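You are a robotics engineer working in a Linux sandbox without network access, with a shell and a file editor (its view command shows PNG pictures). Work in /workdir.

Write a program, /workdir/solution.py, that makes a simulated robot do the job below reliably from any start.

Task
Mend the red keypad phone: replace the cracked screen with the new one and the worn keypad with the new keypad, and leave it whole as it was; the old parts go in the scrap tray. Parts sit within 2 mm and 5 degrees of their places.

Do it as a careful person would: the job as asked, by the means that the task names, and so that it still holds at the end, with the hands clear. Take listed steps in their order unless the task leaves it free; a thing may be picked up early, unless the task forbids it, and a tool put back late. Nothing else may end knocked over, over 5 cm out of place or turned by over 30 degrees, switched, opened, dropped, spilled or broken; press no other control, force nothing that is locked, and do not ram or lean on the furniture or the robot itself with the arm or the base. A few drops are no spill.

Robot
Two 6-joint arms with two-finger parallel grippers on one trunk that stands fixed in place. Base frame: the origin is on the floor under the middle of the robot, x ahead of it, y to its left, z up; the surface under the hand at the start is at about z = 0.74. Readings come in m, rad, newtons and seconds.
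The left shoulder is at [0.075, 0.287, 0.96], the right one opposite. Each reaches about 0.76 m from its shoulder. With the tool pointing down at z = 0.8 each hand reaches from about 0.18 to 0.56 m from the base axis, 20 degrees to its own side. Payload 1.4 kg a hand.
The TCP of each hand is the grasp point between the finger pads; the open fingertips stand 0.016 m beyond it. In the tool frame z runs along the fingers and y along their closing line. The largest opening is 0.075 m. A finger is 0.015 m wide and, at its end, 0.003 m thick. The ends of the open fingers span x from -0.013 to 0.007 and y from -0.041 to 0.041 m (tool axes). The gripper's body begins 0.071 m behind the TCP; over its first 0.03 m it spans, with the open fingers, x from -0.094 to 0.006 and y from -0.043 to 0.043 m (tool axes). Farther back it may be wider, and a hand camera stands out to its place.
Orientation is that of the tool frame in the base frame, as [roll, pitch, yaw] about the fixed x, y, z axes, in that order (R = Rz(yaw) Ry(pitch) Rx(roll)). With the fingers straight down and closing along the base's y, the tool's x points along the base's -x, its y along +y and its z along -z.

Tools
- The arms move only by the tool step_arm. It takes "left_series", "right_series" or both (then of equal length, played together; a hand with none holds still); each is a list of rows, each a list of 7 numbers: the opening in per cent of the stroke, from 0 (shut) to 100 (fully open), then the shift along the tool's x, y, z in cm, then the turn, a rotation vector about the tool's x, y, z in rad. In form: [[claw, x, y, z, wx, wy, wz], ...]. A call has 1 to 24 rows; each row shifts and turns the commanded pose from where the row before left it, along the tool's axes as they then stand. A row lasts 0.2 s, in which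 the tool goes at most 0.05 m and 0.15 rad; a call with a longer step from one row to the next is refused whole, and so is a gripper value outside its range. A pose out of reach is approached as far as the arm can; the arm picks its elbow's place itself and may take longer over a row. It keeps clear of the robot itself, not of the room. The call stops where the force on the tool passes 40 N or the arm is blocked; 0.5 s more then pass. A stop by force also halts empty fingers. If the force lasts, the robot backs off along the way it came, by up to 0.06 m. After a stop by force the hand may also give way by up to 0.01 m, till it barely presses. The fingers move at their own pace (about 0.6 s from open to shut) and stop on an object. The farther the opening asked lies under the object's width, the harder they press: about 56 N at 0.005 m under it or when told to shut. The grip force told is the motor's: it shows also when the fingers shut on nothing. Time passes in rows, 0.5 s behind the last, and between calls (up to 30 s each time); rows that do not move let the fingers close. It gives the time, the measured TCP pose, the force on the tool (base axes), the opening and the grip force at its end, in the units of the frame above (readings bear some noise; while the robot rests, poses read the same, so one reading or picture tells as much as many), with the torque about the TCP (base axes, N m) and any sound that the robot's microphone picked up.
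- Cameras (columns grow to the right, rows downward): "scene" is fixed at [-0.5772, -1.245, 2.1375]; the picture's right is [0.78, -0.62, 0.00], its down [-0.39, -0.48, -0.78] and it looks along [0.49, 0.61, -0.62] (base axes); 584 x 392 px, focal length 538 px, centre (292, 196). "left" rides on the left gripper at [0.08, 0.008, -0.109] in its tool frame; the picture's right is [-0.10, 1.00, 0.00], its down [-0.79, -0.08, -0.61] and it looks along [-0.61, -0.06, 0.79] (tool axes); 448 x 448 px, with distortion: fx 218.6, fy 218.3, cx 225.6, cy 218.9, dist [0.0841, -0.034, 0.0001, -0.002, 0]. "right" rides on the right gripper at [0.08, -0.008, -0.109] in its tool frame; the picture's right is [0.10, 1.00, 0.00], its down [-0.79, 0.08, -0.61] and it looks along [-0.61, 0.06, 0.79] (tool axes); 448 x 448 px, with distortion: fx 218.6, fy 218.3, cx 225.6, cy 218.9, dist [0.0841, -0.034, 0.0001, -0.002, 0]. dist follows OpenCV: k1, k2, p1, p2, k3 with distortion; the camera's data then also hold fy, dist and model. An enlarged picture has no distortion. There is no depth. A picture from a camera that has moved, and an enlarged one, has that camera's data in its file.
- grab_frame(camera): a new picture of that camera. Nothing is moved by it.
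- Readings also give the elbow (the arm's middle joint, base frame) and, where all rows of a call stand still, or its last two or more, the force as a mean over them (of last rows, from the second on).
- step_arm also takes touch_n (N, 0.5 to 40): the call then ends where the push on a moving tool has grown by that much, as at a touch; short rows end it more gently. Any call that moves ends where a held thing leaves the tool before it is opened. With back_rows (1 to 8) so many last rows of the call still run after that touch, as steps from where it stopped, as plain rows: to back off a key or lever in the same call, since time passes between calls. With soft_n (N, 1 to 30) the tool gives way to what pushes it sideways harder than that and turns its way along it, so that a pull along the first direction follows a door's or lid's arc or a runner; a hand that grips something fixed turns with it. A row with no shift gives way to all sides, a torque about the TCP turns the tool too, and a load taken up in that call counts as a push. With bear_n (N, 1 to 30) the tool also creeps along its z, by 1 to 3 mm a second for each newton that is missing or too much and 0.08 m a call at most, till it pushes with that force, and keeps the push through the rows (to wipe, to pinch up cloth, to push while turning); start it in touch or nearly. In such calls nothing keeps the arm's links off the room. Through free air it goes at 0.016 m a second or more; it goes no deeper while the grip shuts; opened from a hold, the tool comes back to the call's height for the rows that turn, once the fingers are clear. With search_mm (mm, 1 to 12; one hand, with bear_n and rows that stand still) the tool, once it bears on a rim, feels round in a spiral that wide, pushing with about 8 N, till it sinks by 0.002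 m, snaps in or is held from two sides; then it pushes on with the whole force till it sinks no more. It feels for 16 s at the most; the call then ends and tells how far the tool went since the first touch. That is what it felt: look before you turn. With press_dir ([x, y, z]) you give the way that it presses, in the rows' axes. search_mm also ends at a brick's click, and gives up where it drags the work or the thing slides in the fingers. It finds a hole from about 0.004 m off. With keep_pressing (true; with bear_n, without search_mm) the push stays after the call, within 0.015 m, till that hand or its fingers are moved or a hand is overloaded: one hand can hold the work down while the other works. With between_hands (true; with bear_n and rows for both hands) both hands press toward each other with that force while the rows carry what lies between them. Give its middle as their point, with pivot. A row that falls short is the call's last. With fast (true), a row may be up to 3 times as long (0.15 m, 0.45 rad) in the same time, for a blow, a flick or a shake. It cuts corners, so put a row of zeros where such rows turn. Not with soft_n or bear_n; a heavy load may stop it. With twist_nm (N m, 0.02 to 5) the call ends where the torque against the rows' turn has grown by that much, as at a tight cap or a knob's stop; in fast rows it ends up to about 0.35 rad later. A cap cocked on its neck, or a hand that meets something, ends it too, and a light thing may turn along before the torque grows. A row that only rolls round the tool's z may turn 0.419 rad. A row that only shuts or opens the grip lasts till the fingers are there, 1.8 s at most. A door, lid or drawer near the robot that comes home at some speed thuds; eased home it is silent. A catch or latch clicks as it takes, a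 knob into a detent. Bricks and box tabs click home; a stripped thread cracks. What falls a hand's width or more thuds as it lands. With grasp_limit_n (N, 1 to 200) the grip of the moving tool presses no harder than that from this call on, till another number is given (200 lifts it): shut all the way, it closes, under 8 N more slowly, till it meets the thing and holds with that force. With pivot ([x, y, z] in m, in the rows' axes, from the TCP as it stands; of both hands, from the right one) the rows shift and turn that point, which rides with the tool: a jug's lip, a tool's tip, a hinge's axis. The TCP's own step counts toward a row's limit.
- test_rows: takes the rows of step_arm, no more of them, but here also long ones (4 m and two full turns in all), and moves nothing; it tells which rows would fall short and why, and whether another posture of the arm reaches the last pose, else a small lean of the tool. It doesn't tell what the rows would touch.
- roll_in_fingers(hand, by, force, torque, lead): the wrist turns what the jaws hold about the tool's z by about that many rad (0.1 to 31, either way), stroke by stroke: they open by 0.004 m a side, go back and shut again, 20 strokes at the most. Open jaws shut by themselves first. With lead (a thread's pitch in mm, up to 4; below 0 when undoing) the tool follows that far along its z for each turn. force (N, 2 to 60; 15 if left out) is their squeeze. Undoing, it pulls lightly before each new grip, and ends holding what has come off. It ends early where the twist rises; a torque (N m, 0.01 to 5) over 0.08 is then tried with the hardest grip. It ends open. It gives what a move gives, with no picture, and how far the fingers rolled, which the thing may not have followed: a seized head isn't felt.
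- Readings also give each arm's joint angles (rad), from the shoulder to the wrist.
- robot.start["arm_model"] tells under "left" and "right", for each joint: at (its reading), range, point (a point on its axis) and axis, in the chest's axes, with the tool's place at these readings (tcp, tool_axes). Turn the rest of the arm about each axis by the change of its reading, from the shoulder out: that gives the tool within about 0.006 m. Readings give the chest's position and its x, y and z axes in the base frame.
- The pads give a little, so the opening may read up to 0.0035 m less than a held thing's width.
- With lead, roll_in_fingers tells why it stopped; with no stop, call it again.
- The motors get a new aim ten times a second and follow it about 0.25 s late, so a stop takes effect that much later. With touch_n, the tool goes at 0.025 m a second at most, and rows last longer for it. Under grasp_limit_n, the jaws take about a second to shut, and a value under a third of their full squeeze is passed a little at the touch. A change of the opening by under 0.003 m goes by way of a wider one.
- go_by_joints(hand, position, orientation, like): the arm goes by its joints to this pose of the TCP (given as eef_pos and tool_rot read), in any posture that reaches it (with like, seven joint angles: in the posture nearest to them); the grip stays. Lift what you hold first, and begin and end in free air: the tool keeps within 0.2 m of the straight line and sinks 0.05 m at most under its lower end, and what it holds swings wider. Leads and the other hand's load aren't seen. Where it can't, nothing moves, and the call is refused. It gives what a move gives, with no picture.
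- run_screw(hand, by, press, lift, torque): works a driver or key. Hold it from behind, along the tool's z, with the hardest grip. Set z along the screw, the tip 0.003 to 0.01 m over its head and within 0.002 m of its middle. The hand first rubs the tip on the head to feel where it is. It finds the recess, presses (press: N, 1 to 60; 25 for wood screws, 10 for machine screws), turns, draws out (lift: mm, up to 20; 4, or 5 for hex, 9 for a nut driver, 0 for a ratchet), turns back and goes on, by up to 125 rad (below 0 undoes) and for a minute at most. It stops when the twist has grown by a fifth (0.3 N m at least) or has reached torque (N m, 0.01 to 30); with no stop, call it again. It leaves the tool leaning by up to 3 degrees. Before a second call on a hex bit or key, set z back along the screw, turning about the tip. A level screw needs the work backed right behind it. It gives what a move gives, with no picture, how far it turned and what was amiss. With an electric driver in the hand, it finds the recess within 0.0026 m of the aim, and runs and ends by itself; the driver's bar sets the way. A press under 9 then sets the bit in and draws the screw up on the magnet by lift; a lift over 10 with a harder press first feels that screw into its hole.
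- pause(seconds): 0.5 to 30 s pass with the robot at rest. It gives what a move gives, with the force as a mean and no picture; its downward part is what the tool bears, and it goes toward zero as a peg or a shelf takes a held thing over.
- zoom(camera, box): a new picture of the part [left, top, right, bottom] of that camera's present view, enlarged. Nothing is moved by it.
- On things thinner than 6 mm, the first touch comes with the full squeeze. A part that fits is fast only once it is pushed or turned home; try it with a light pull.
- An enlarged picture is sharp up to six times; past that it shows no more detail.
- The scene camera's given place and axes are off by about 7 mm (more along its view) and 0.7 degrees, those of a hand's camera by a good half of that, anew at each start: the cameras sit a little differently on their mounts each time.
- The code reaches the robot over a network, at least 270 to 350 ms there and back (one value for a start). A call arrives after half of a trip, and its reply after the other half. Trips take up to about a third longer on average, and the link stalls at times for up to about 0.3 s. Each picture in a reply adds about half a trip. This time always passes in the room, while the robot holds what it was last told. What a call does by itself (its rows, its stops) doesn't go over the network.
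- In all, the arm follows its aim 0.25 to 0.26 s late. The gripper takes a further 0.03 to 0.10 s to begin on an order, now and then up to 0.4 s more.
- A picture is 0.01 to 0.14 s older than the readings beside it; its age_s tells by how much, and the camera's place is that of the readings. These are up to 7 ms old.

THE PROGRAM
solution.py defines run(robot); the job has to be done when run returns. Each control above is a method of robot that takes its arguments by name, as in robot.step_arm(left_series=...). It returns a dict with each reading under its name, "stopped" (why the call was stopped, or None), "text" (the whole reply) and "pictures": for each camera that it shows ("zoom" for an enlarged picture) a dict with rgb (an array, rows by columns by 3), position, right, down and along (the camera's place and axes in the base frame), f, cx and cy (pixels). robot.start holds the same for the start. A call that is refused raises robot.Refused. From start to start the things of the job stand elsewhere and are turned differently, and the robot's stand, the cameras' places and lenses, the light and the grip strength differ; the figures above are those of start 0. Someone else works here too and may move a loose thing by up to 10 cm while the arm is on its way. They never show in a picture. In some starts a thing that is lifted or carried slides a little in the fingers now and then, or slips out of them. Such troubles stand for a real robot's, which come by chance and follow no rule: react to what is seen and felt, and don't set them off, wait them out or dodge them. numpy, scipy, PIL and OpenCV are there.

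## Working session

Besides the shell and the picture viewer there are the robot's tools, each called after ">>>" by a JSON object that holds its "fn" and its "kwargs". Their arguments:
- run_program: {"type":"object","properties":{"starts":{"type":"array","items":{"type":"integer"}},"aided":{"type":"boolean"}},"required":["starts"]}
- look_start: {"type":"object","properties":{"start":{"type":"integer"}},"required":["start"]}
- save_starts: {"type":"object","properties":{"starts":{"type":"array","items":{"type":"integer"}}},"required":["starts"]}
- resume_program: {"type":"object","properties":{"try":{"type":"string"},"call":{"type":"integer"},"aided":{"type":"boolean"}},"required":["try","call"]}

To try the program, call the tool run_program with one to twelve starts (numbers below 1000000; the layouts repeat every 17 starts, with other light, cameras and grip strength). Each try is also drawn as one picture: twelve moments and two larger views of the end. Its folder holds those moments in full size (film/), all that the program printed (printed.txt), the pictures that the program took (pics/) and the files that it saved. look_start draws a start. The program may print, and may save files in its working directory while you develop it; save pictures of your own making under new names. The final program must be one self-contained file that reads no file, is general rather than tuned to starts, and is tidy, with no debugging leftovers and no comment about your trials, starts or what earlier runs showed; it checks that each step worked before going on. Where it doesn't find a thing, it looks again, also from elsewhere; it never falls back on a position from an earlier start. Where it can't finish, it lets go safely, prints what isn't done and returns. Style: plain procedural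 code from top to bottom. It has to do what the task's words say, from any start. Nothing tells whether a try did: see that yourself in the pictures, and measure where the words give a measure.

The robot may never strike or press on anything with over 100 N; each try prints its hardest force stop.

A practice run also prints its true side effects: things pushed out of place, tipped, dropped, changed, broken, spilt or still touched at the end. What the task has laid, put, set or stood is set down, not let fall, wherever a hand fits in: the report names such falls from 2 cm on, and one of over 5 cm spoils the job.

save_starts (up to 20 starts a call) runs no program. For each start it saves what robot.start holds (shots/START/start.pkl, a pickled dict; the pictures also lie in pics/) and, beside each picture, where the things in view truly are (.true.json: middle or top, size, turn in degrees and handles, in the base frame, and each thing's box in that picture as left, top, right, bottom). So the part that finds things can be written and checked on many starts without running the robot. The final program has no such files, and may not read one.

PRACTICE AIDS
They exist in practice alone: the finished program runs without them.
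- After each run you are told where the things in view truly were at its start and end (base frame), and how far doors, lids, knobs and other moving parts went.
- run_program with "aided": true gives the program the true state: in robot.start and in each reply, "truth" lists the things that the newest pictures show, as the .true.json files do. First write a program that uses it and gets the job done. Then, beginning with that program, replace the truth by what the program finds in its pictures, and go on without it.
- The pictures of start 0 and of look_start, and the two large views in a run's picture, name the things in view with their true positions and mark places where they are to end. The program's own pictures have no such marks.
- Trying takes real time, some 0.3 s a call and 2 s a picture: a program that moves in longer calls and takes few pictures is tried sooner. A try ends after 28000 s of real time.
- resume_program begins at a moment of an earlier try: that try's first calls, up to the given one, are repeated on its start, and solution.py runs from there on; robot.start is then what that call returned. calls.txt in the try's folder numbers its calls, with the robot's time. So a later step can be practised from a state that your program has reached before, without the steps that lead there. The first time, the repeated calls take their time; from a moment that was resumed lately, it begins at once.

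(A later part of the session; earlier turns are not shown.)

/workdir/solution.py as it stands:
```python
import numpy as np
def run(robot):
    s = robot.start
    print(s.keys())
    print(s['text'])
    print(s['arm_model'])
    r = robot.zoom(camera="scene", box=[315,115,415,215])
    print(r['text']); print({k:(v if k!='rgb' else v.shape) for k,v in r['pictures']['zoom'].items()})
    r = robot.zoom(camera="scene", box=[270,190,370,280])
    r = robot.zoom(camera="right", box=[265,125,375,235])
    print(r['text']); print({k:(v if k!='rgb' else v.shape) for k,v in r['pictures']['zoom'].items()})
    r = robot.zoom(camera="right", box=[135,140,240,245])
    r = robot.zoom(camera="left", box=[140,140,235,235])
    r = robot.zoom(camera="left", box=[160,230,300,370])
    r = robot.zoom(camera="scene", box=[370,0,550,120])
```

View /workdir/tmp/a.png

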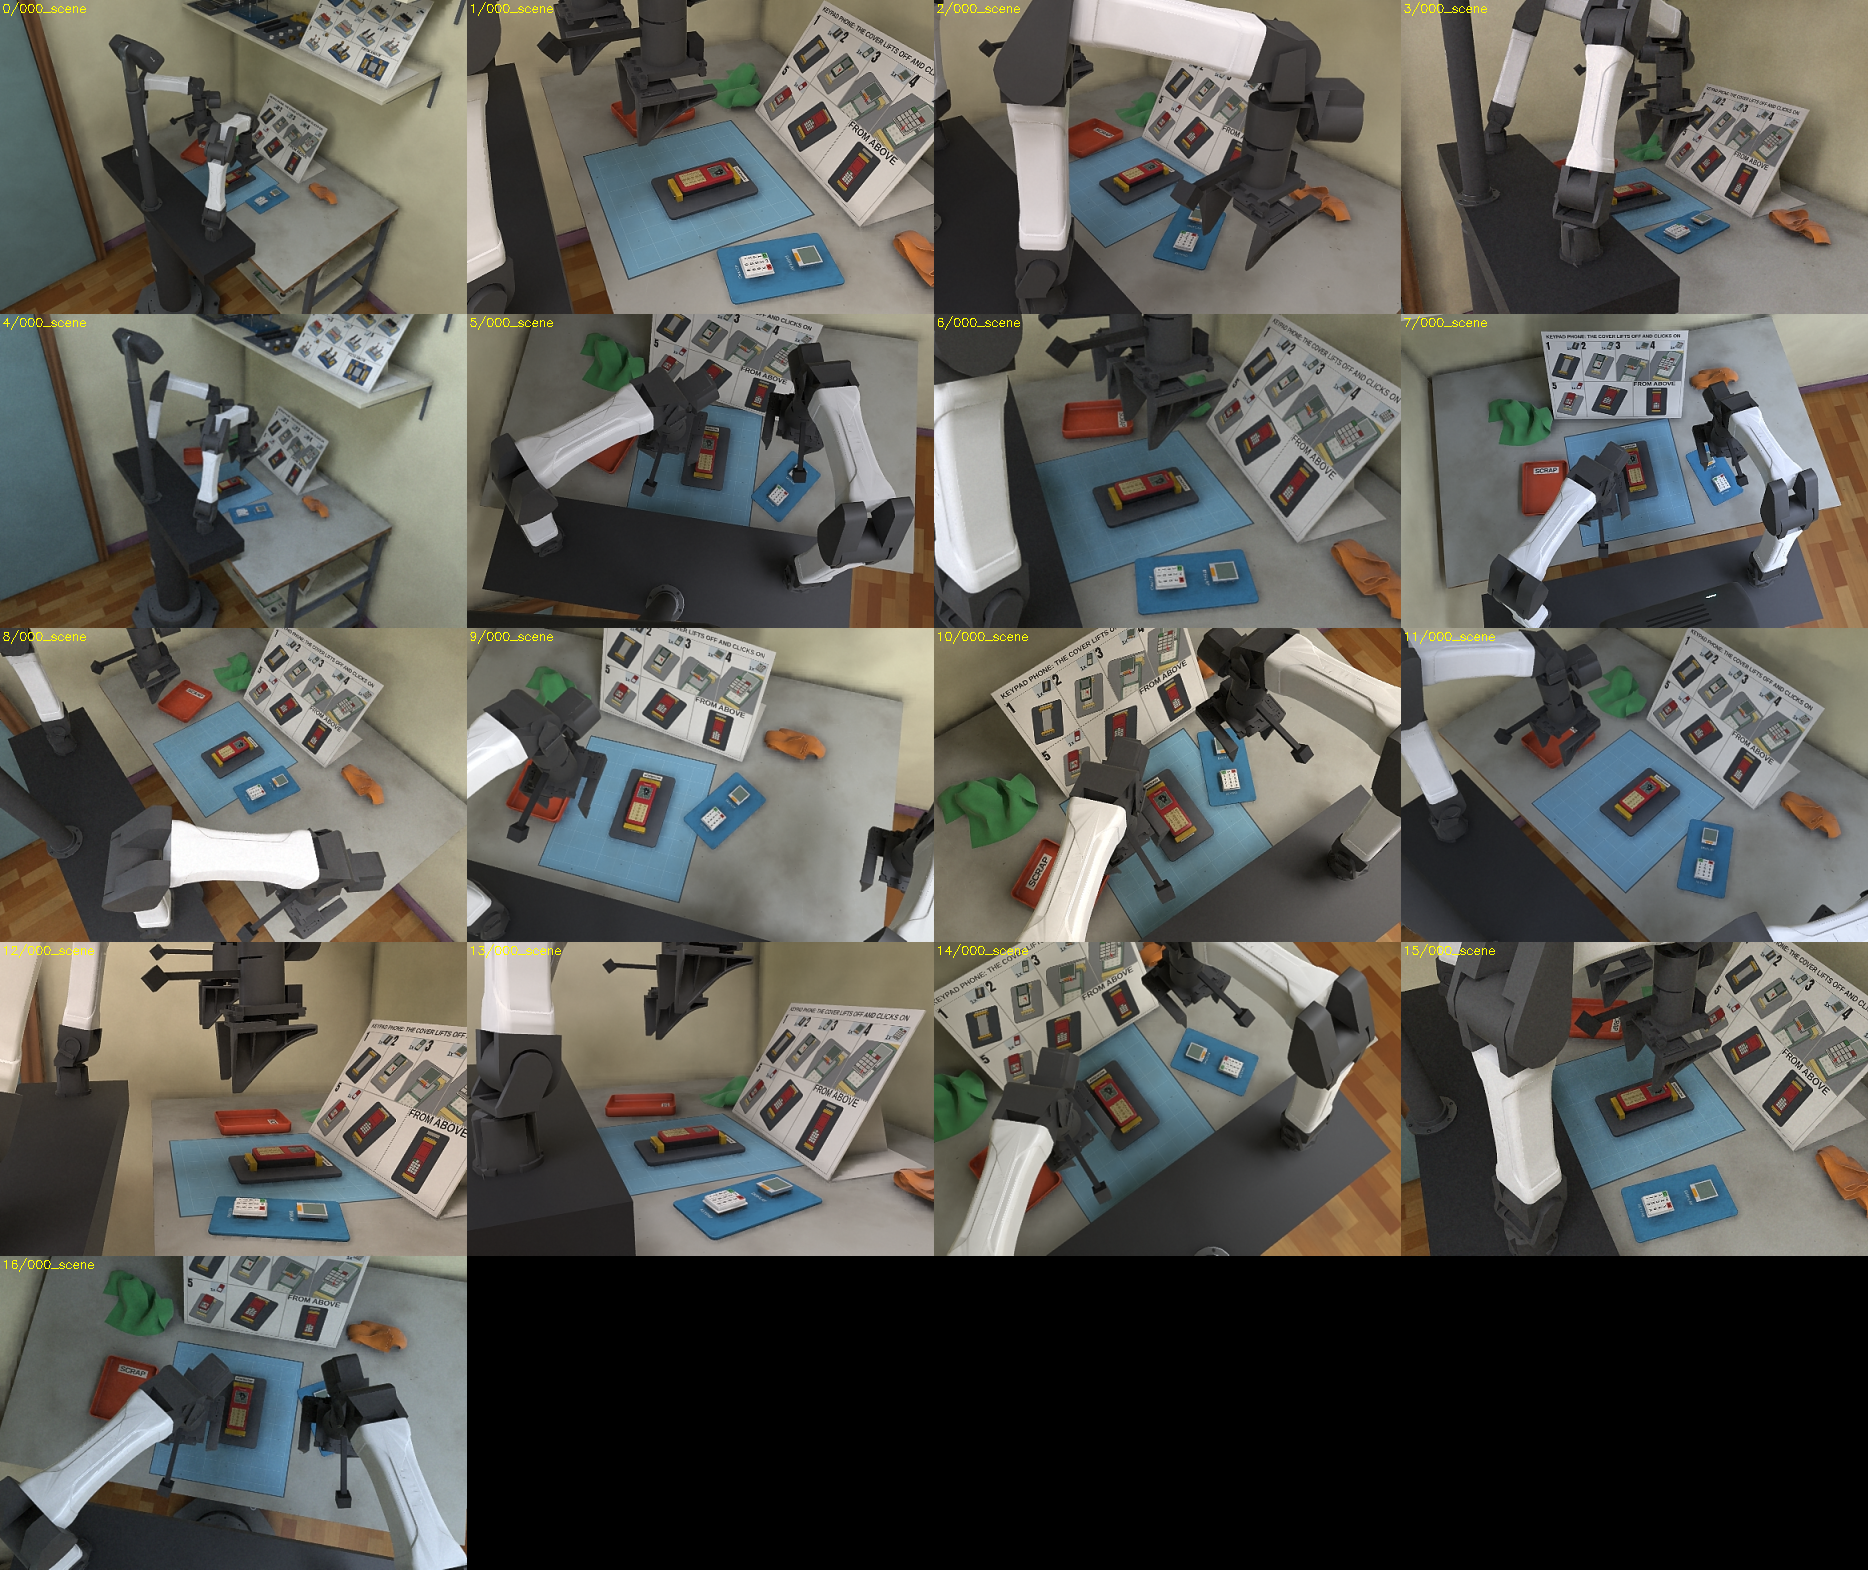

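View /workdir/tmp/b.png

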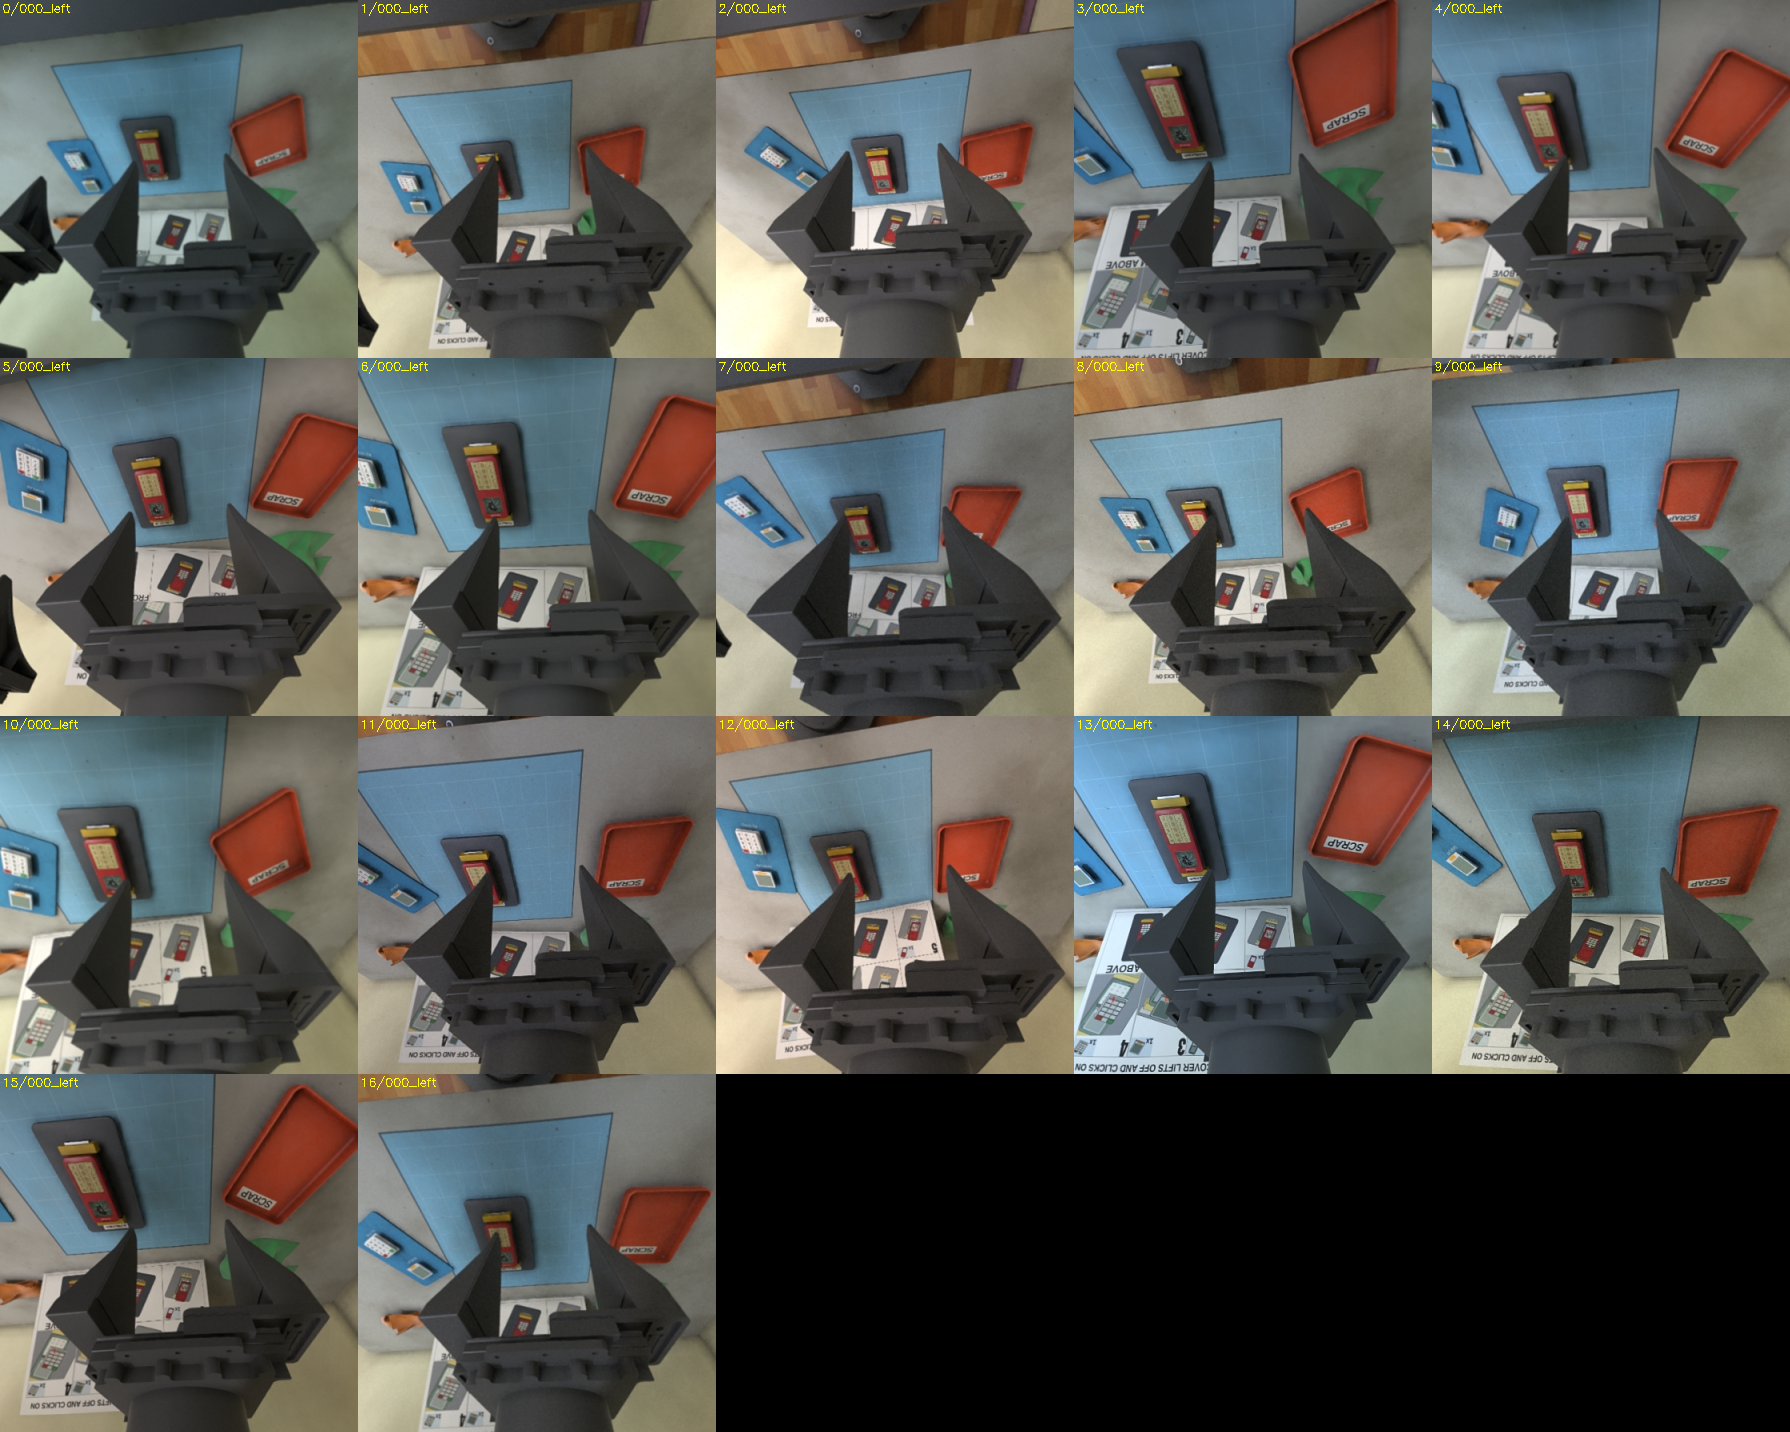

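```bash
cd /workdir; cat > explib.py <<'E'
import numpy as np, pickle, cv2, time
from scipy.spatial.transform import Rotation as Rot
np.set_printoptions(precision=4, suppress=True, linewidth=200)
LOG=[]
S={}
DOWN=np.diag([-1.,1,-1])
def pose(r,h):
    T=np.eye(4); T[:3,:3]=Rot.from_euler('xyz',r[h+'_tool_rot']).as_matrix(); T[:3,3]=r[h+'_eef_pos']; return T
def mk(p,yaw=0,pitch=0,roll=0):
    T=np.eye(4); T[:3,:3]=Rot.from_euler('xyz',[roll,pitch,yaw],degrees=True).as_matrix()@DOWN; T[:3,3]=p; return T
def init(robot):
    S['robot']=robot; S['r']=robot.start
    for h in ('left','right'):
        S[h]=pose(robot.start,h); S[h+'g']=100
    LOG.append(('start',{},dict(robot.start),None))
def call(name,tag=None,**kw):
    t0=time.time()
    r=getattr(S['robot'],name)(**kw)
    if 'left_eef_pos' in r: S['r']=r
    LOG.append((name,kw,dict(r),dict(tag=tag,left=S['left'].copy(),right=S['right'].copy(),dt=time.time()-t0)))
    return r
def rows_to(A,B,g,step=0.03,ang=0.1,n=None):
    rv=Rot.from_matrix(A[:3,:3].T@B[:3,:3]).as_rotvec(); d=B[:3,3]-A[:3,3]
    if n is None: n=max(1,int(np.ceil(max(np.linalg.norm(d)/step,np.linalg.norm(rv)/ang))))
    R=A[:3,:3]; out=[]
    for i in range(n):
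        out.append([float(g)]+(R.T@d/n*100).tolist()+(rv/n).tolist()); R=R@Rot.from_rotvec(rv/n).as_matrix()
    return out
def go(h,T,g=None,step=0.03,hold=0,n=None,tag=None,**kw):
    if g is not None: S[h+'g']=g
    rows=rows_to(S[h],T,S[h+'g'],step,n=n)+[[S[h+'g'],0,0,0,0,0,0]]*hold
    S[h]=T.copy()
    for i in range(0,len(rows),24):
        r=call('step_arm',tag,**{h+'_series':rows[i:i+24]},**kw)
    P=pose(r,h)
    print(tag or '',h,'t',r['t'],'cmd',T[:3,3],'err mm',((P[:3,3]-T[:3,3])*1e3).round(1),'deg',np.degrees(Rot.from_matrix(P[:3,:3]@T[:3,:3].T).as_rotvec()).round(2),'F',r[h+'_wrist_force'],'op',r[h+'_opening'],r['stopped'])
    return r
def zoom(c,box,tag=None):
    return call('zoom',tag,camera=c,box=[float(b) for b in box])
def save():
    pickle.dump(LOG,open('log.pkl','wb'))
E
cat > exp1.py <<'E'
def run(robot):
    init(robot)
    try:
        print(robot.start.get('truth'))
        r=go('left',mk([0.33,0.3,0.95])); print(r['text']); print(r.keys(), r['pictures'].keys(), LOG[-1][3]['dt'])
        p=np.array([0.405,0.01,0.86])
        go('right',mk(p))
        go('right',mk(p),hold=3)
        r=call('grab_frame',camera='right'); print(r['text'],r.keys(), LOG[-1][3]['dt'])
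        r=zoom('right',[75,0,375,300]); print(r['text'],r.keys(), LOG[-1][3]['dt'])
        for ax in range(3):
            for d in [2,4,6,8,10,12,10,8,6,4,2,0,-2,-4,-6,-8,-6,-4,-2,0]:
                q=p.copy(); q[ax]+=d*1e-3
                go('right',mk(q),tag=f'{ax} {d}')
                if d%4==0: zoom('right',[100,10,350,260])
    finally: save()
E
cat explib.py exp1.py > solution.py
```

```text
(no output)
```

>>> {"fn": "run_program", "kwargs": {"starts": [0], "aided": true}}

```text
start 0: the program ran to its end; ended at 91 s after 95 calls; force stops 0; side effects: none; picture: runs/003_start0/film.png
truly, at the start (base frame, m): new screen middle [0.494, -0.19, 0.755], turned -90.0 degrees; new keypad middle [0.406, -0.189, 0.757], turned -90.0 degrees; keypad phone body middle [0.405, 0.01, 0.766], turned -90.0 degrees; red front cover middle [0.405, 0.01, 0.773], turned -90.0 degrees; cracked screen middle [0.431, 0.01, 0.772], turned -90.0 degrees; worn keypad middle [0.38, 0.01, 0.773], turned -90.0 degrees; mend scrap top [0.393, 0.292, 0.744], turned -67.0 degrees; spares board middle [0.446, -0.189, 0.746], turned -90.0 degrees; phone vice middle [0.405, 0.01, 0.753], turned -90.0 degrees; scrap tray middle [0.393, 0.292, 0.752], turned -67.0 degrees
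truly, at the end (base frame, m): new screen middle [0.494, -0.19, 0.755], turned -90.0 degrees; new keypad middle [0.406, -0.189, 0.757], turned -90.0 degrees; keypad phone body middle [0.405, 0.01, 0.766], turned -90.0 degrees; red front cover middle [0.405, 0.01, 0.773], turned -90.0 degrees; cracked screen middle [0.431, 0.01, 0.772], turned -90.0 degrees; worn keypad middle [0.38, 0.01, 0.773], turned -90.0 degrees; mend scrap top [0.393, 0.292, 0.744], turned -67.0 degrees; phone vice middle [0.405, 0.01, 0.753], turned -90.0 degrees; scrap tray middle [0.393, 0.292, 0.752], turned -67.0 degrees; spares board middle [0.446, -0.189, 0.746], turned -90.0 degrees; leaflet middle [0.738, 0.004, 0.873], turned -92.0 degrees; green cloth middle [0.665, 0.338, 0.757], its own corners [[0.67, 0.446, 0.741], [0.706, 0.324, 0.748], [0.657, 0.285, 0.783], [0.586, 0.421, 0.741]], 35% lying open; orange cloth middle [0.669, -0.321, 0.757], its own corners [[0.651, -0.348, 0.741], [0.682, -0.411, 0.741], [0.689, -0.382, 0.767], [0.662, -0.335, 0.8]], 16% lying open
 [-4.7 -1.3 -9.1] deg [-0.09  1.6   0.09] F [-1.8, -2.7, -2.1] op 0.075 None
2 2 right t 64.5 cmd [0.405 0.01  0.862] err mm [-3.6 -0.1 -9.6] deg [0.09 1.43 0.09] F [-3.4, -2.1, -2.6] op 0.075 None
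2 4 right t 65.6 cmd [0.405 0.01  0.864] err mm [-2.   0.9 -9.8] deg [0.32 1.09 0.09] F [-2.7, -2.0, -1.6] op 0.075 None
2 6 right t 67.2 cmd [0.405 0.01  0.866] err mm [ -2.    1.2 -10.1] deg [0.38 1.03 0.09] F [-3.6, -1.7, -1.8] op 0.075 None
2 8 right t 68.3 cmd [0.405 0.01  0.868] err mm [ -2.5   0.8 -11.1] deg [0.32 1.15 0.09] F [-3.1, -1.6, -1.1] op 0.075 None
2 10 right t 70.0 cmd [0.405 0.01  0.87 ] err mm [ -2.6   0.9 -10.8] deg [0.32 1.15 0.09] F [-3.0, -3.2, -1.6] op 0.075 None
2 12 right t 71.1 cmd [0.405 0.01  0.872] err mm [ -2.3   1.  -10.4] deg [0.32 1.15 0.09] F [-2.8, -2.3, -3.0] op 0.075 None
2 10 right t 72.9 cmd [0.405 0.01  0.87 ] err mm [-1.9  0.7 -8.2] deg [0.32 1.15 0.09] F [-2.4, -1.3, -1.9] op 0.075 None
2 8 right t 74.0 cmd [0.405 0.01  0.868] err mm [-1.9  1.1 -6.2] deg [0.43 1.03 0.09] F [-0.7, -1.2, -1.6] op 0.075 None
2 6 right t 75.6 cmd [0.405 0.01  0.866] err mm [-1.8  1.3 -4.1] deg [0.43 0.92 0.09] F [2.3, 1.4, -0.8] op 0.075 None
2 4 right t 76.8 cmd [0.405 0.01  0.864] err mm [-1.9  1.5 -2.2] deg [0.43 0.92 0.09] F [3.9, 3.8, 0.9] op 0.075 None
2 2 right t 78.4 cmd [0.405 0.01  0.862] err mm [-2.3  1.2 -0.7] deg [0.43 1.03 0.09] F [4.7, 4.0, 1.5] op 0.075 None
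2 0 right t 79.5 cmd [0.405 0.01  0.86 ] err mm [-4.2 -0.1 -1.2] deg [-0.04  1.43  0.09] F [4.0, 2.2, 1.0] op 0.075 None
2 -2 right t 81.2 cmd [0.405 0.01  0.858] err mm [-3.5  0.1  0.4] deg [0.09 1.32 0.09] F [5.2, 3.5, 1.6] op 0.075 None
2 -4 right t 82.2 cmd [0.405 0.01  0.856] err mm [-4.5 -0.4 -1. ] deg [-0.04  1.43  0.09] F [4.9, 3.6, 0.4] op 0.075 None
2 -6 right t 83.9 cmd [0.405 0.01  0.854] err mm [-4.1 -0.4 -0.6] deg [-0.04  1.43  0.09] F [5.2, 3.8, 0.4] op 0.075 None
2 -8 right t 85.0 cmd [0.405 0.01  0.852] err mm [-3.2  0.3  1. ] deg [0.2  1.2  0.09] F [3.3, 3.0, 1.0] op 0.075 None
2 -6 right t 86.7 cmd [0.405 0.01  0.854] err mm [-3.   0.1 -1.1] deg [0.2  1.2  0.09] F [1.9, 2.2, 0.5] op 0.075 None
2 -4 right t 87.8 cmd [0.405 0.01  0.856] err mm [-3.3  0.3 -3. ] deg [0.2  1.2  0.09] F [2.7, 1.3, -0.6] op 0.075 None
2 -2 right t 89.5 cmd [0.405 0.01  0.858] err mm [-3.1  0.  -4.9] deg [0.2  1.2  0.09] F [-0.2, -0.4, -1.0] op 0.075 None
2 0 right t 90.6 cmd [0.405 0.01  0.86 ] err mm [-3.4  0.1 -6.7] deg [0.09 1.2  0.09] F [-0.8, -0.8, -0.6] op 0.075 None
```

```bash
cd /workdir; D=$(ls -d runs/* | tail -1); ls $D; cut -c1-400 $D/printed.txt | head -75
```

```text
calls.txt
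film
film.png
log.pkl
pics
printed.txt
solution.py
[{'name': 'new screen', 'centre': [0.494, -0.19, 0.755], 'size': [0.036, 0.042, 0.005], 'yaw': -90.0, 'tilt': 0, 'foot_top_z': [0.753, 0.758]}, {'name': 'new keypad', 'centre': [0.406, -0.189, 0.757], 'size': [0.04, 0.049, 0.008], 'yaw': -90.0, 'tilt': 0, 'foot_top_z': [0.753, 0.761]}, {'name': 'keypad phone body', 'centre': [0.405, 0.01, 0.766], 'size': [0.048, 0.112, 0.011], 'yaw': -90.0, 'tilt'
 left t 2.3 cmd [0.33 0.3  0.95] err mm [-4. -4.  7.] deg [-0.5   0.28  1.18] F [-0.2, -1.1, 1.3] op 0.075 None
t: 2.3
left_eef_pos: [0.326, 0.296, 0.957]
left_tool_rot: [-3.133, -0.005, -3.121]
left_wrist_force: [-0.2, -1.1, 1.3]
left_moment: [-0.07, 0.11, 0.06]
left_opening: 0.075
left_grip_force: 0.1
left_joint angles: [0.005, 0.152, 0.0, 1.754, 1.239, 1.562, 0.024]
left_elbow: [0.1201, 0.3, 1.221]
right_eef_pos: [0.3051, -0.1349, 0.9576]
right_tool_rot: [3.115, 0.003, -3.136]
right_wrist_force: [-0.3, 0.0, -0.3]
right_moment: [-0.01, -0.01, -0.01]
right_opening: 0.075
right_grip_force: 0.0
right_joint angles: [0.508, 0.22, 0.0, 1.667, 1.237, 1.55, 0.504]
right_elbow: [0.1279, -0.2621, 1.218]
left joints allow a turn about the tool's z of: [2.094, -2.094]
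chest position: [-0.0001, 0.0, 0.96]
chest axes: [[1.0, 0.0, 0.0], [0.0, 1.0, 0.0], [0.0, 0.0, 1.0]]
dict_keys(['stopped', 'text', 't', 'left_eef_pos', 'left_tool_rot', 'left_wrist_force', 'left_moment', 'left_opening', 'left_grip_force', 'left_joint angles', 'left_elbow', 'right_eef_pos', 'right_tool_rot', 'right_wrist_force', 'right_moment', 'right_opening', 'right_grip_force', 'right_joint angles', 'right_elbow', "left joints allow a turn about the tool's z of", 'chest position', 'chest axes',
 right t 4.6 cmd [0.405 0.01  0.86 ] err mm [4.6 2.5 5.7] deg [ 2.28 -1.3   0.75] F [-6.5, -4.4, -2.3] op 0.075 None
 right t 6.3 cmd [0.405 0.01  0.86 ] err mm [1.4 0.3 7.4] deg [ 1.81 -0.51  0.62] F [-7.6, -5.9, -1.7] op 0.075 None
taken dict_keys(['stopped', 'text', 'taken', 'truth', 'pictures']) 2.4363155364990234
1.55 times; it has an f, cx and cy of its own dict_keys(['stopped', 'text', '1.55 times; it has an f, cx and cy of its own', 'truth', 'pictures']) 1.1189465522766113
0 2 right t 8.7 cmd [0.407 0.01  0.86 ] err mm [ 1.9  2.5 10.1] deg [ 2.1  -0.91  0.62] F [-6.4, -5.7, -1.6] op 0.075 None
0 4 right t 9.9 cmd [0.409 0.01  0.86 ] err mm [0.6 2.9 8.5] deg [ 1.93 -0.68  0.5 ] F [-8.2, -6.6, -1.7] op 0.075 None
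0 6 right t 11.5 cmd [0.411 0.01  0.86 ] err mm [ 1.3  3.9 10. ] deg [ 2.1  -0.91  0.39] F [-7.9, -6.1, -1.4] op 0.075 None
0 8 right t 12.6 cmd [0.413 0.01  0.86 ] err mm [-0.   3.7  9.5] deg [ 1.93 -0.79  0.45] F [-8.4, -6.4, -1.7] op 0.075 None
0 10 right t 14.3 cmd [0.415 0.01  0.86 ] err mm [-0.5  4.3  9.5] deg [ 1.93 -0.74  0.33] F [-8.8, -6.5, -1.0] op 0.075 None
0 12 right t 15.4 cmd [0.417 0.01  0.86 ] err mm [-0.4  5.3  9.2] deg [ 1.98 -0.91  0.34] F [-8.7, -6.5, -1.7] op 0.075 None
0 10 right t 17.1 cmd [0.415 0.01  0.86 ] err mm [1.  5.3 9.5] deg [ 1.93 -0.8   0.33] F [-4.5, -4.3, 0.4] op 0.075 None
0 8 right t 18.2 cmd [0.413 0.01  0.86 ] err mm [1.2 4.5 7.2] deg [ 1.7  -0.51  0.33] F [2.8, 1.1, 1.6] op 0.075 None
0 6 right t 19.8 cmd [0.411 0.01  0.86 ] err mm [-0.9  2.5  3.2] deg [1.01 0.4  0.37] F [2.8, 2.9, 1.7] op 0.075 None
0 4 right t 21.0 cmd [0.409 0.01  0.86 ] err mm [-2.7 -0.3 -1.3] deg [0.31 1.32 0.55] F [5.0, 2.8, 1.0] op 0.075 None
0 2 right t 22.6 cmd [0.407 0.01  0.86 ] err mm [-4.2 -2.6 -5.9] deg [-0.21  1.95  0.5 ] F [6.4, 4.4, -0.1] op 0.075 None
0 0 right t 23.7 cmd [0.405 0.01  0.86 ] err mm [-4.  -3.5 -9.9] deg [-0.61  2.4   0.33] F [7.0, 5.3, 0.6] op 0.075 None
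0 -2 right t 25.4 cmd [0.403 0.01  0.86 ] err mm [ -4.7  -5.5 -14.7] deg [-1.01  2.98  0.23] F [8.1, 5.5, 0.3] op 0.075 None
0 -4 right t 26.5 cmd [0.401 0.01  0.86 ] err mm [ -3.6  -5.5 -14.2] deg [-0.9   2.81  0.23] F [7.9, 5.6, -0.5] op 0.075 None
0 -6 right t 28.2 cmd [0.399 0.01  0.86 ] err mm [ -3.5  -5.  -14.9] deg [-0.9   2.81  0.23] F [9.2, 5.8, 1.0] op 0.075 None
0 -8 right t 29.4 cmd [0.397 0.01  0.86 ] err mm [ -2.9  -5.7 -15.1] deg [-1.01  2.86  0.12] F [8.6, 5.2, -0.3] op 0.075 None
0 -6 right t 31.0 cmd [0.399 0.01  0.86 ] err mm [ -5.5  -5.3 -14.3] deg [-0.9   2.81  0.23] F [3.6, 2.6, -0.6] op 0.075 None
0 -4 right t 32.1 cmd [0.401 0.01  0.86 ] err mm [ -7.4  -5.3 -14.2] deg [-0.9   2.81  0.23] F [-0.6, -1.2, -1.9] op 0.075 None
0 -2 right t 33.9 cmd [0.403 0.01  0.86 ] err mm [ -6.2  -2.9 -10.8] deg [-0.44  2.06  0.21] F [-1.7, -2.3, -3.0] op 0.075 None
0 0 right t 35.0 cmd [0.405 0.01  0.86 ] err mm [-4.9 -0.9 -7.8] deg [0.09 1.49 0.09] F [-3.7, -3.1, -1.1] op 0.075 None
1 2 right t 36.6 cmd [0.405 0.012 0.86 ] err mm [-1.2  0.7 -3. ] deg [0.89 0.52 0.2 ] F [-3.5, -2.7, -1.4] op 0.075 None
1 4 right t 37.7 cmd [0.405 0.014 0.86 ] err mm [ 0.1 -0.2 -1. ] deg [1.12 0.17 0.2 ] F [-4.9, -4.5, -1.5] op 0.075 None
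1 6 right t 39.4 cmd [0.405 0.016 0.86 ] err mm [2.7 0.5 4.9] deg [ 1.58 -0.4   0.21] F [-3.6, -4.8, -2.4] op 0.075 None
1 8 right t 40.5 cmd [0.405 0.018 0.86 ] err mm [4.2 0.1 8.8] deg [ 1.93 -0.8   0.22] F [-8.0, -6.5, -1.0] op 0.075 None
1 10 right t 42.2 cmd [0.405 0.02  0.86 ] err mm [ 3.4 -0.5  9.6] deg [ 1.93 -0.8   0.22] F [-7.3, -7.2, -1.9] op 0.075 None
1 12 right t 43.3 cmd [0.405 0.022 0.86 ] err mm [4.1 0.1 9.7] deg [ 1.98 -0.91  0.22] F [-7.5, -6.9, -1.1] op 0.075 None
1 10 right t 45.1 cmd [0.405 0.02  0.86 ] err mm [3.8 2.  9.7] deg [ 1.98 -0.91  0.22] F [-0.6, -1.6, 1.5] op 0.075 None
1 8 right t 46.1 cmd [0.405 0.018 0.86 ] err mm [3.8 3.9 9.7] deg [ 1.98 -0.91  0.22] F [0.4, 0.5, 2.2] op 0.075 None
1 6 right t 47.8 cmd [0.405 0.016 0.86 ] err mm [2.  4.1 7. ] deg [ 1.58 -0.4   0.21] F [3.2, 2.3, 1.4] op 0.075 None
1 4 right t 48.8 cmd [0.405 0.014 0.86 ] err mm [-2.4  1.7  1.2] deg [0.61 0.8  0.09] F [4.0, 3.3, 1.4] op 0.075 None
1 2 right t 50.5 cmd [0.405 0.012 0.86 ] err mm [-3.6  1.2 -0.7] deg [ 0.32  1.2  -0.03] F [5.3, 3.0, 1.1] op 0.075 None
1 0 right t 51.6 cmd [0.405 0.01  0.86 ] err mm [-5.   1.5 -3.7] deg [-0.09  1.6  -0.09] F [5.2, 5.1, 0.8] op 0.075 None
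1 -2 right t 53.3 cmd [0.405 0.008 0.86 ] err mm [-6.5  2.1 -6.9] deg [-0.38  2.01 -0.08] F [6.3, 5.3, 1.4] op 0.075 None
1 -4 right t 54.4 cmd [0.405 0.006 0.86 ] err mm [ -8.1   2.2 -10.8] deg [-0.72  2.41 -0.08] F [6.7, 6.3, -0.7] op 0.075 None
1 -6 right t 56.2 cmd [0.405 0.004 0.86 ] err mm [ -8.7   2.6 -13. ] deg [-0.89  2.58 -0.07] F [7.8, 6.2, -0.6] op 0.075 None
1 -8 right t 57.3 cmd [0.405 0.002 0.86 ] err mm [ -9.1   1.8 -14.9] deg [-1.01  2.81 -0.07] F [7.7, 5.7, 0.1] op 0.075 None
1 -6 right t 59.1 cmd [0.405 0.004 0.86 ] err mm [ -8.7   0.1 -14.6] deg [-1.01  2.69 -0.07] F [4.5, 3.7, -0.9] op 0.075 None
1 -4 right t 60.1 cmd [0.405 0.006 0.86 ] err mm [ -8.8  -1.8 -14.5] deg [-1.01  2.69 -0.07] F [2.4, 1.9, -2.0] op 0.075 None
1 -2 right t 61.8 cmd [0.405 0.008 0.86 ] err mm [ -8.3  -2.7 -13.6] deg [-0.89  2.58 -0.  ] F [-1.1, -0.9, -2.7] op 0.075 None
1 0 right t 62.9 cmd [0.405 0.01  0.86 ] err mm [-4.7 -1.3 -9.1] deg [-0.09  1.6   0.09] F [-1.8, -2.7, -2.1] op 0.075 None
2 2 right t 64.5 cmd [0.405 0.01  0.862] err mm [-3.6 -0.1 -9.6] deg [0.09 1.43 0.09] F [-3.4, -2.1, -2.6] op 0.075 None
2 4 right t 65.6 cmd [0.405 0.01  0.864] err mm [-2.   0.9 -9.8] deg [0.32 1.09 0.09] F [-2.7, -2.0, -1.6] op 0.075 None
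2 6 right t 67.2 cmd [0.405 0.01  0.866] err mm [ -2.    1.2 -10.1] deg [0.38 1.03 0.09] F [-3.6, -1.7, -1.8] op 0.075 None
2 8 right t 68.3 cmd [0.405 0.01  0.868] err mm [ -2.5   0.8 -11.1] deg [0.32 1.15 0.09] F [-3.1, -1.6, -1.1] op 0.075 None
2 10 right t 70.0 cmd [0.405 0.01  0.87 ] err mm [ -2.6   0.9 -10.8] deg [0.32 1.15 0.09] F [-3.0, -3.2, -1.6] op 0.075 None
2 12 right t 71.1 cmd [0.405 0.01  0.872] err mm [ -2.3   1.  -10.4] deg [0.32 1.15 0.09] F [-2.8, -2.3, -3.0] op 0.075 None
2 10 right t 72.9 cmd [0.405 0.01  0.87 ] err mm [-1.9  0.7 -8.2] deg [0.32 1.15 0.09] F [-2.4, -1.3, -1.9] op 0.075 None
2 8 right t 74.0 cmd [0.405 0.01  0.868] err mm [-1.9  1.1 -6.2] deg [0.43 1.03 0.09] F [-0.7, -1.2, -1.6] op 0.075 None
```

```bash
cd /workdir; cat > kin.py <<'E'
import numpy as np, pickle
from scipy.spatial.transform import Rotation as Rot
np.set_printoptions(precision=4, suppress=True, linewidth=200)
J=[0,1,3,4,5,6]
def pose(r,h):
    T=np.eye(4); T[:3,:3]=Rot.from_euler('xyz',r[h+'_tool_rot']).as_matrix(); T[:3,3]=r[h+'_eef_pos']; return T
def model(st,h):
    m=st['arm_model'][h]; c=np.array(st['chest position'])
    ax=np.array(m['axis'])[J]; ax/=np.linalg.norm(ax,axis=1)[:,None]
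    T=np.eye(4); T[:3,:3]=Rot.from_matrix(np.array(m['tool_axes']).T).as_matrix(); T[:3,3]=np.array(m['tcp'])+c
    return dict(at=np.array(m['at'])[J],p=np.array(m['point'])[J]+c,ax=ax,T=T,rng=np.array(m['range'])[J])
def fk(m,q,jac=False):
    T=np.eye(4); A=[];P=[]
    for i in range(6):
        A.append(T[:3,:3]@m['ax'][i]); P.append(T[:3,:3]@m['p'][i]+T[:3,3])
        E=np.eye(4); E[:3,:3]=Rot.from_rotvec(m['ax'][i]*(q[i]-m['at'][i])).as_matrix(); E[:3,3]=m['p'][i]-E[:3,:3]@m['p'][i]
        T=T@E
    T=T@m['T']
    if not jac: return T
    A=np.array(A);P=np.array(P)
    return T,np.vstack([np.cross(A,T[:3,3]-P).T,A.T])
def diff(A,B):
    return np.r_[A[:3,3]-B[:3,3],Rot.from_matrix(A[:3,:3]@B[:3,:3].T).as_rotvec()]
def ik(m,T,q):
    q=np.array(q,float)
    for _ in range(30):
        F,Jm=fk(m,q,True); d=np.linalg.solve(Jm,diff(T,F)); q+=d*min(1,0.3/max(abs(d).max(),1e-9))
        if abs(d).max()<1e-7: break
    return q
E
python3 - <<'E'
from kin import *
L=pickle.load(open('runs/003_start0/log.pkl','rb'))
st=L[0][2]; m=model(st,'right')
print(L[1][2]['pictures'].keys(), [round(l[3]['dt'],2) for l in L[1:12]])
qp=None
for n,kw,r,e in L[2:]:
    if n!='step_arm': continue
    q=np.array(r['right_joint angles'])[J]
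    qc=ik(m,e['right'],q); qm=ik(m,pose(r,'right'),q)
    if qp is not None: print(str(e['tag']).ljust(6),'dcmd',((qc-qp)*1e3).round(0),'err',((qm-qc)*1e3).round(0),'rd',((q-qm)*1e3).round(0))
    qp=qc
E
python3 -c "import matplotlib; print(matplotlib.__version__)"; pip list 2>/dev/null
```

```text
dict_keys([]) [1.59, 1.43, 0.84, 2.44, 1.12, 0.79, 1.28, 1.19, 0.99, 1.52, 1.1]
None   dcmd [ 0. -0.  0. -0.  0.  0.] err [ -7. -34.  33. -26. -20. -18.] rd [-1.  1. -0.  0.  1.  1.]
0 2    dcmd [ -2.  12. -22.  11.   0.  -2.] err [ -4. -36.  26. -25. -19. -15.] rd [ 1. -0.  1.  1.  0.  0.]
0 4    dcmd [ -2.  12. -23.  11.   0.  -2.] err [ -2. -34.  30. -26. -19. -10.] rd [-1. -1.  5. -3.  0.  1.]
0 6    dcmd [ -2.  13. -25.  12.   0.  -2.] err [ -1. -35.  25. -25. -19.  -8.] rd [ 1. -2.  3. -1.  0. -1.]
0 8    dcmd [ -2.  14. -26.  12.   0.  -2.] err [  0. -39.  34. -27. -18.  -7.] rd [-0.  0.  1. -0. -1.  0.]
0 10   dcmd [ -2.  14. -28.  13.   0.  -2.] err [  2. -39.  35. -27. -19.  -4.] rd [-1. -2.  3. -2. -0. -0.]
0 12   dcmd [ -2.  15. -30.  14.   0.  -2.] err [  3. -40.  39. -33. -18.  -2.] rd [-0.  0. -1.  1. -1.  0.]
0 10   dcmd [  2. -15.  30. -14.  -0.   2.] err [  1. -24.   7. -14. -18.  -4.] rd [-1. -0.  3. -3. -1. -0.]
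0 8    dcmd [  2. -14.  28. -13.  -0.   2.] err [  0. -15.  -1.  -9. -18.  -5.] rd [ 0.  1. -3.  3. -1. -1.]
0 6    dcmd [  2. -14.  26. -12.  -0.   2.] err [ -1.  -1. -10.   5. -18.  -7.] rd [ 0. -1.  3. -1. -1. -2.]
0 4    dcmd [  2. -13.  25. -12.  -0.   2.] err [ -3.  12. -13.  16. -18. -12.] rd [-0. -2.  5. -2. -0.  3.]
0 2    dcmd [  2. -12.  23. -11.  -0.   2.] err [ -4.  17.  -2.  15. -18. -13.] rd [ 1.  3. -4.  3.  0.  1.]
0 0    dcmd [  2. -12.  22. -11.  -0.   2.] err [ -6.  32. -14.  21. -17. -12.] rd [ 0. -3.  7. -3. -0. -1.]
0 -2   dcmd [  3. -11.  21. -10.  -0.   3.] err [ -9.  41.  -8.  20. -18. -13.] rd [ 0. -1.  6. -4.  0.  1.]
0 -4   dcmd [  3. -11.  21. -10.  -0.   3.] err [-10.  40. -10.  18. -18. -14.] rd [ 0. -1.  1.  0.  0.  2.]
0 -6   dcmd [  3. -11.  20.  -9.  -0.   3.] err [ -9.  43. -12.  17. -18. -14.] rd [ 1. -2.  2.  0.  0.  0.]
0 -8   dcmd [  3. -10.  19.  -9.  -0.   3.] err [-11.  46. -16.  21. -17. -14.] rd [ 0. -2.  4. -3. -1. -1.]
0 -6   dcmd [ -3.  10. -19.   9.   0.  -3.] err [ -7.  31.   8.   9. -18. -12.] rd [ 1. -2.  2. -2.  0.  1.]
0 -4   dcmd [ -3.  11. -20.   9.   0.  -3.] err [ -5.  21.  27.   0. -18.  -9.] rd [ 1. -0.  2. -1.  0.  2.]
0 -2   dcmd [ -3.  11. -21.  10.   0.  -3.] err [ -2.  11.  29.  -7. -16.  -6.] rd [-1. -1.  3. -2. -1. -1.]
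0 0    dcmd [ -3.  11. -21.  10.   0.  -3.] err [ -1.   3.  31. -14. -17.  -3.] rd [ 0. -2.  5. -3. -0. -2.]
1 2    dcmd [  3.   9. -18.   8.  -0.   3.] err [ -3.  -8.  29. -23. -18.  -7.] rd [-1.  1.  1. -1. -0. -1.]
1 4    dcmd [  3.  10. -18.   9.  -0.   3.] err [ -6. -18.  38. -30. -17.  -9.] rd [ 1.  1. -2.  2. -1.  0.]
1 6    dcmd [  3.  10. -19.   9.  -0.   3.] err [ -8. -22.  21. -22. -17. -12.] rd [ 0. -4.  6. -4. -1. -0.]
1 8    dcmd [  3.  11. -20.  10.  -0.   3.] err [-11. -31.  23. -23. -18. -14.] rd [ 1. -3.  6. -3. -0.  1.]
1 10   dcmd [  3.  11. -21.  10.  -0.   3.] err [-11. -40.  36. -28. -18. -14.] rd [-1. -1.  0.  1. -0. -0.]
1 12   dcmd [  3.  12. -22.  11.  -0.   3.] err [-10. -37.  31. -28. -17. -14.] rd [ 0.  1. -1.  1. -1. -0.]
1 10   dcmd [ -3. -12.  22. -11.   0.  -3.] err [ -7. -28.  14. -19. -17. -11.] rd [-0.  2. -3.  2. -1.  1.]
1 8    dcmd [ -3. -11.  21. -10.   0.  -3.] err [ -4. -18.  -6. -10. -17.  -8.] rd [-0.  1. -2.  2. -1.  2.]
1 6    dcmd [ -3. -11.  20. -10.   0.  -3.] err [ -2.  -7. -15.  -1. -17.  -5.] rd [ 1. -1.  0.  1. -1.  0.]
1 4    dcmd [ -3. -10.  19.  -9.   0.  -3.] err [  0.   2.  -6.   9. -17.  -1.] rd [-0. -2.  4. -0. -1. -1.]
1 2    dcmd [ -3. -10.  18.  -9.   0.  -3.] err [  1.   8.  -8.  13. -18.   1.] rd [ 1.  2. -3.  2. -0.  0.]
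1 0    dcmd [-3. -9. 18. -8.  0. -3.] err [  3.  18. -14.  19. -16.   4.] rd [-1. -1.  0.  0. -2. -0.]
1 -2   dcmd [-3. -9. 17. -8.  0. -3.] err [  6.  27. -18.  22. -17.   7.] rd [-0. -3.  3. -1. -1.  0.]
1 -4   dcmd [-3. -9. 17. -8.  0. -3.] err [  8.  35. -15.  21. -16.   9.] rd [ 1. -2.  5. -3.  1.  2.]
1 -6   dcmd [-3. -9. 16. -8.  0. -3.] err [ 10.  41. -16.  21. -16.  11.] rd [1. 0. 1. 0. 0. 0.]
1 -8   dcmd [-3. -8. 16. -7.  0. -3.] err [  9.  43. -12.  18. -17.   9.] rd [-1. -1.  2. -1.  1.  1.]
1 -6   dcmd [  3.   8. -16.   7.  -0.   3.] err [  6.  35.   1.  12. -15.   7.] rd [-1. -1.  3. -2. -0.  0.]
1 -4   dcmd [  3.   9. -16.   8.  -0.   3.] err [  3.  26.  17.   4. -15.   4.] rd [-1. -1.  3. -0. -0. -0.]
1 -2   dcmd [  3.   9. -17.   8.  -0.   3.] err [  1.  20.  24.   0. -16.   1.] rd [-0. -3.  5. -4. -0. -0.]
1 0    dcmd [  3.   9. -17.   8.  -0.   3.] err [ -1.   8.  26. -11. -16.  -3.] rd [ 1.  0. -2.  2.  0.  1.]
2 2    dcmd [-0.  0. -8.  8.  0. -0.] err [ -1.  12.  20. -14. -17.  -3.] rd [ 0. -2.  5. -3.  1.  0.]
2 4    dcmd [ 0.  0. -9.  8.  0.  0.] err [ -1.  12.  19. -20. -16.  -3.] rd [ 1. -3.  6. -3.  0.  0.]
2 6    dcmd [-0.  0. -9.  8.  0. -0.] err [ -1.  11.  23. -24. -16.  -3.] rd [ 0. -2.  4. -3.  0. -0.]
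2 8    dcmd [ 0.  1. -9.  8.  0.  0.] err [ -1.   9.  30. -27. -17.  -3.] rd [ 0. -1.  3. -2.  1.  0.]
2 10   dcmd [ 0.  1. -9.  9.  0.  0.] err [ -1.   9.  30. -27. -17.  -2.] rd [ 0. -1.  1. -1.  1. -0.]
2 12   dcmd [ -0.   1. -10.   9.  -0.  -0.] err [ -1.  10.  25. -23. -17.  -3.] rd [ 0. -3.  5. -2.  1. -0.]
2 10   dcmd [ 0. -1. 10. -9.  0.  0.] err [ -2.  12.  13. -13. -17.  -4.] rd [ 1. -4.  8. -4.  1.  1.]
2 8    dcmd [ 0. -1.  9. -9.  0.  0.] err [ -1.  10.   9. -10. -17.  -3.] rd [ 1. -1.  2. -0.  1.  0.]
2 6    dcmd [-0. -1.  9. -8.  0. -0.] err [ -1.   9.   2.  -3. -16.  -2.] rd [ 0. -2.  3. -2.  0. -0.]
2 4    dcmd [-0. -0.  9. -8.  0. -0.] err [ -0.  10.  -7.   5. -16.  -2.] rd [-0. -2.  4. -2.  0. -1.]
2 2    dcmd [ 0. -0.  9. -8.  0.  0.] err [ -1.   9. -11.  12. -17.  -2.] rd [ 0. -1.  1. -1.  1. -0.]
2 0    dcmd [ 0. -0.  8. -8. -0.  0.] err [  0.  11. -11.  20. -15.  -2.] rd [-1. -4.  5. -4. -1. -1.]
2 -2   dcmd [-0. -0.  8. -8.  0. -0.] err [ -1.  11. -18.  24. -16.  -2.] rd [-0. -3.  7. -5. -0. -0.]
2 -4   dcmd [ 0.  0.  8. -8.  0.  0.] err [  0.   8.  -6.  18. -15.  -2.] rd [-1. -0.  2. -0. -1. -1.]
2 -6   dcmd [-0.  0.  8. -8. -0. -0.] err [ -0.  10. -12.  22. -15.  -2.] rd [-0. -3.  7. -5. -1. -1.]
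2 -8   dcmd [ 0.  0.  7. -8.  0.  0.] err [ -1.   8. -15.  22. -16.  -2.] rd [ 0. -1.  3. -2. -0. -0.]
2 -6   dcmd [-0. -0. -7.  8.  0. -0.] err [ -1.   9.  -8.  14. -16.  -3.] rd [ 1. -1.  3. -2. -0.  0.]
2 -4   dcmd [ 0. -0. -8.  8.  0.  0.] err [ -1.   8.   1.   6. -16.  -2.] rd [-0. -0.  2. -1. -0. -0.]
2 -2   dcmd [-0. -0. -8.  8.  0. -0.] err [ -1.   8.   9.  -2. -16.  -3.] rd [ 1. -0.  2.  1. -0.  0.]
2 0    dcmd [ 0.  0. -8.  8.  0.  0.] err [ -0.   8.  14.  -7. -14.  -2.] rd [-0. -1.  2. -2. -2. -1.]Traceback (most recent call last):
  File "<string>", line 1, in <module>
    import matplotlib; print(matplotlib.__version__)
    ^^^^^^^^^^^^^^^^^
ModuleNotFoundError: No module named 'matplotlib'
```

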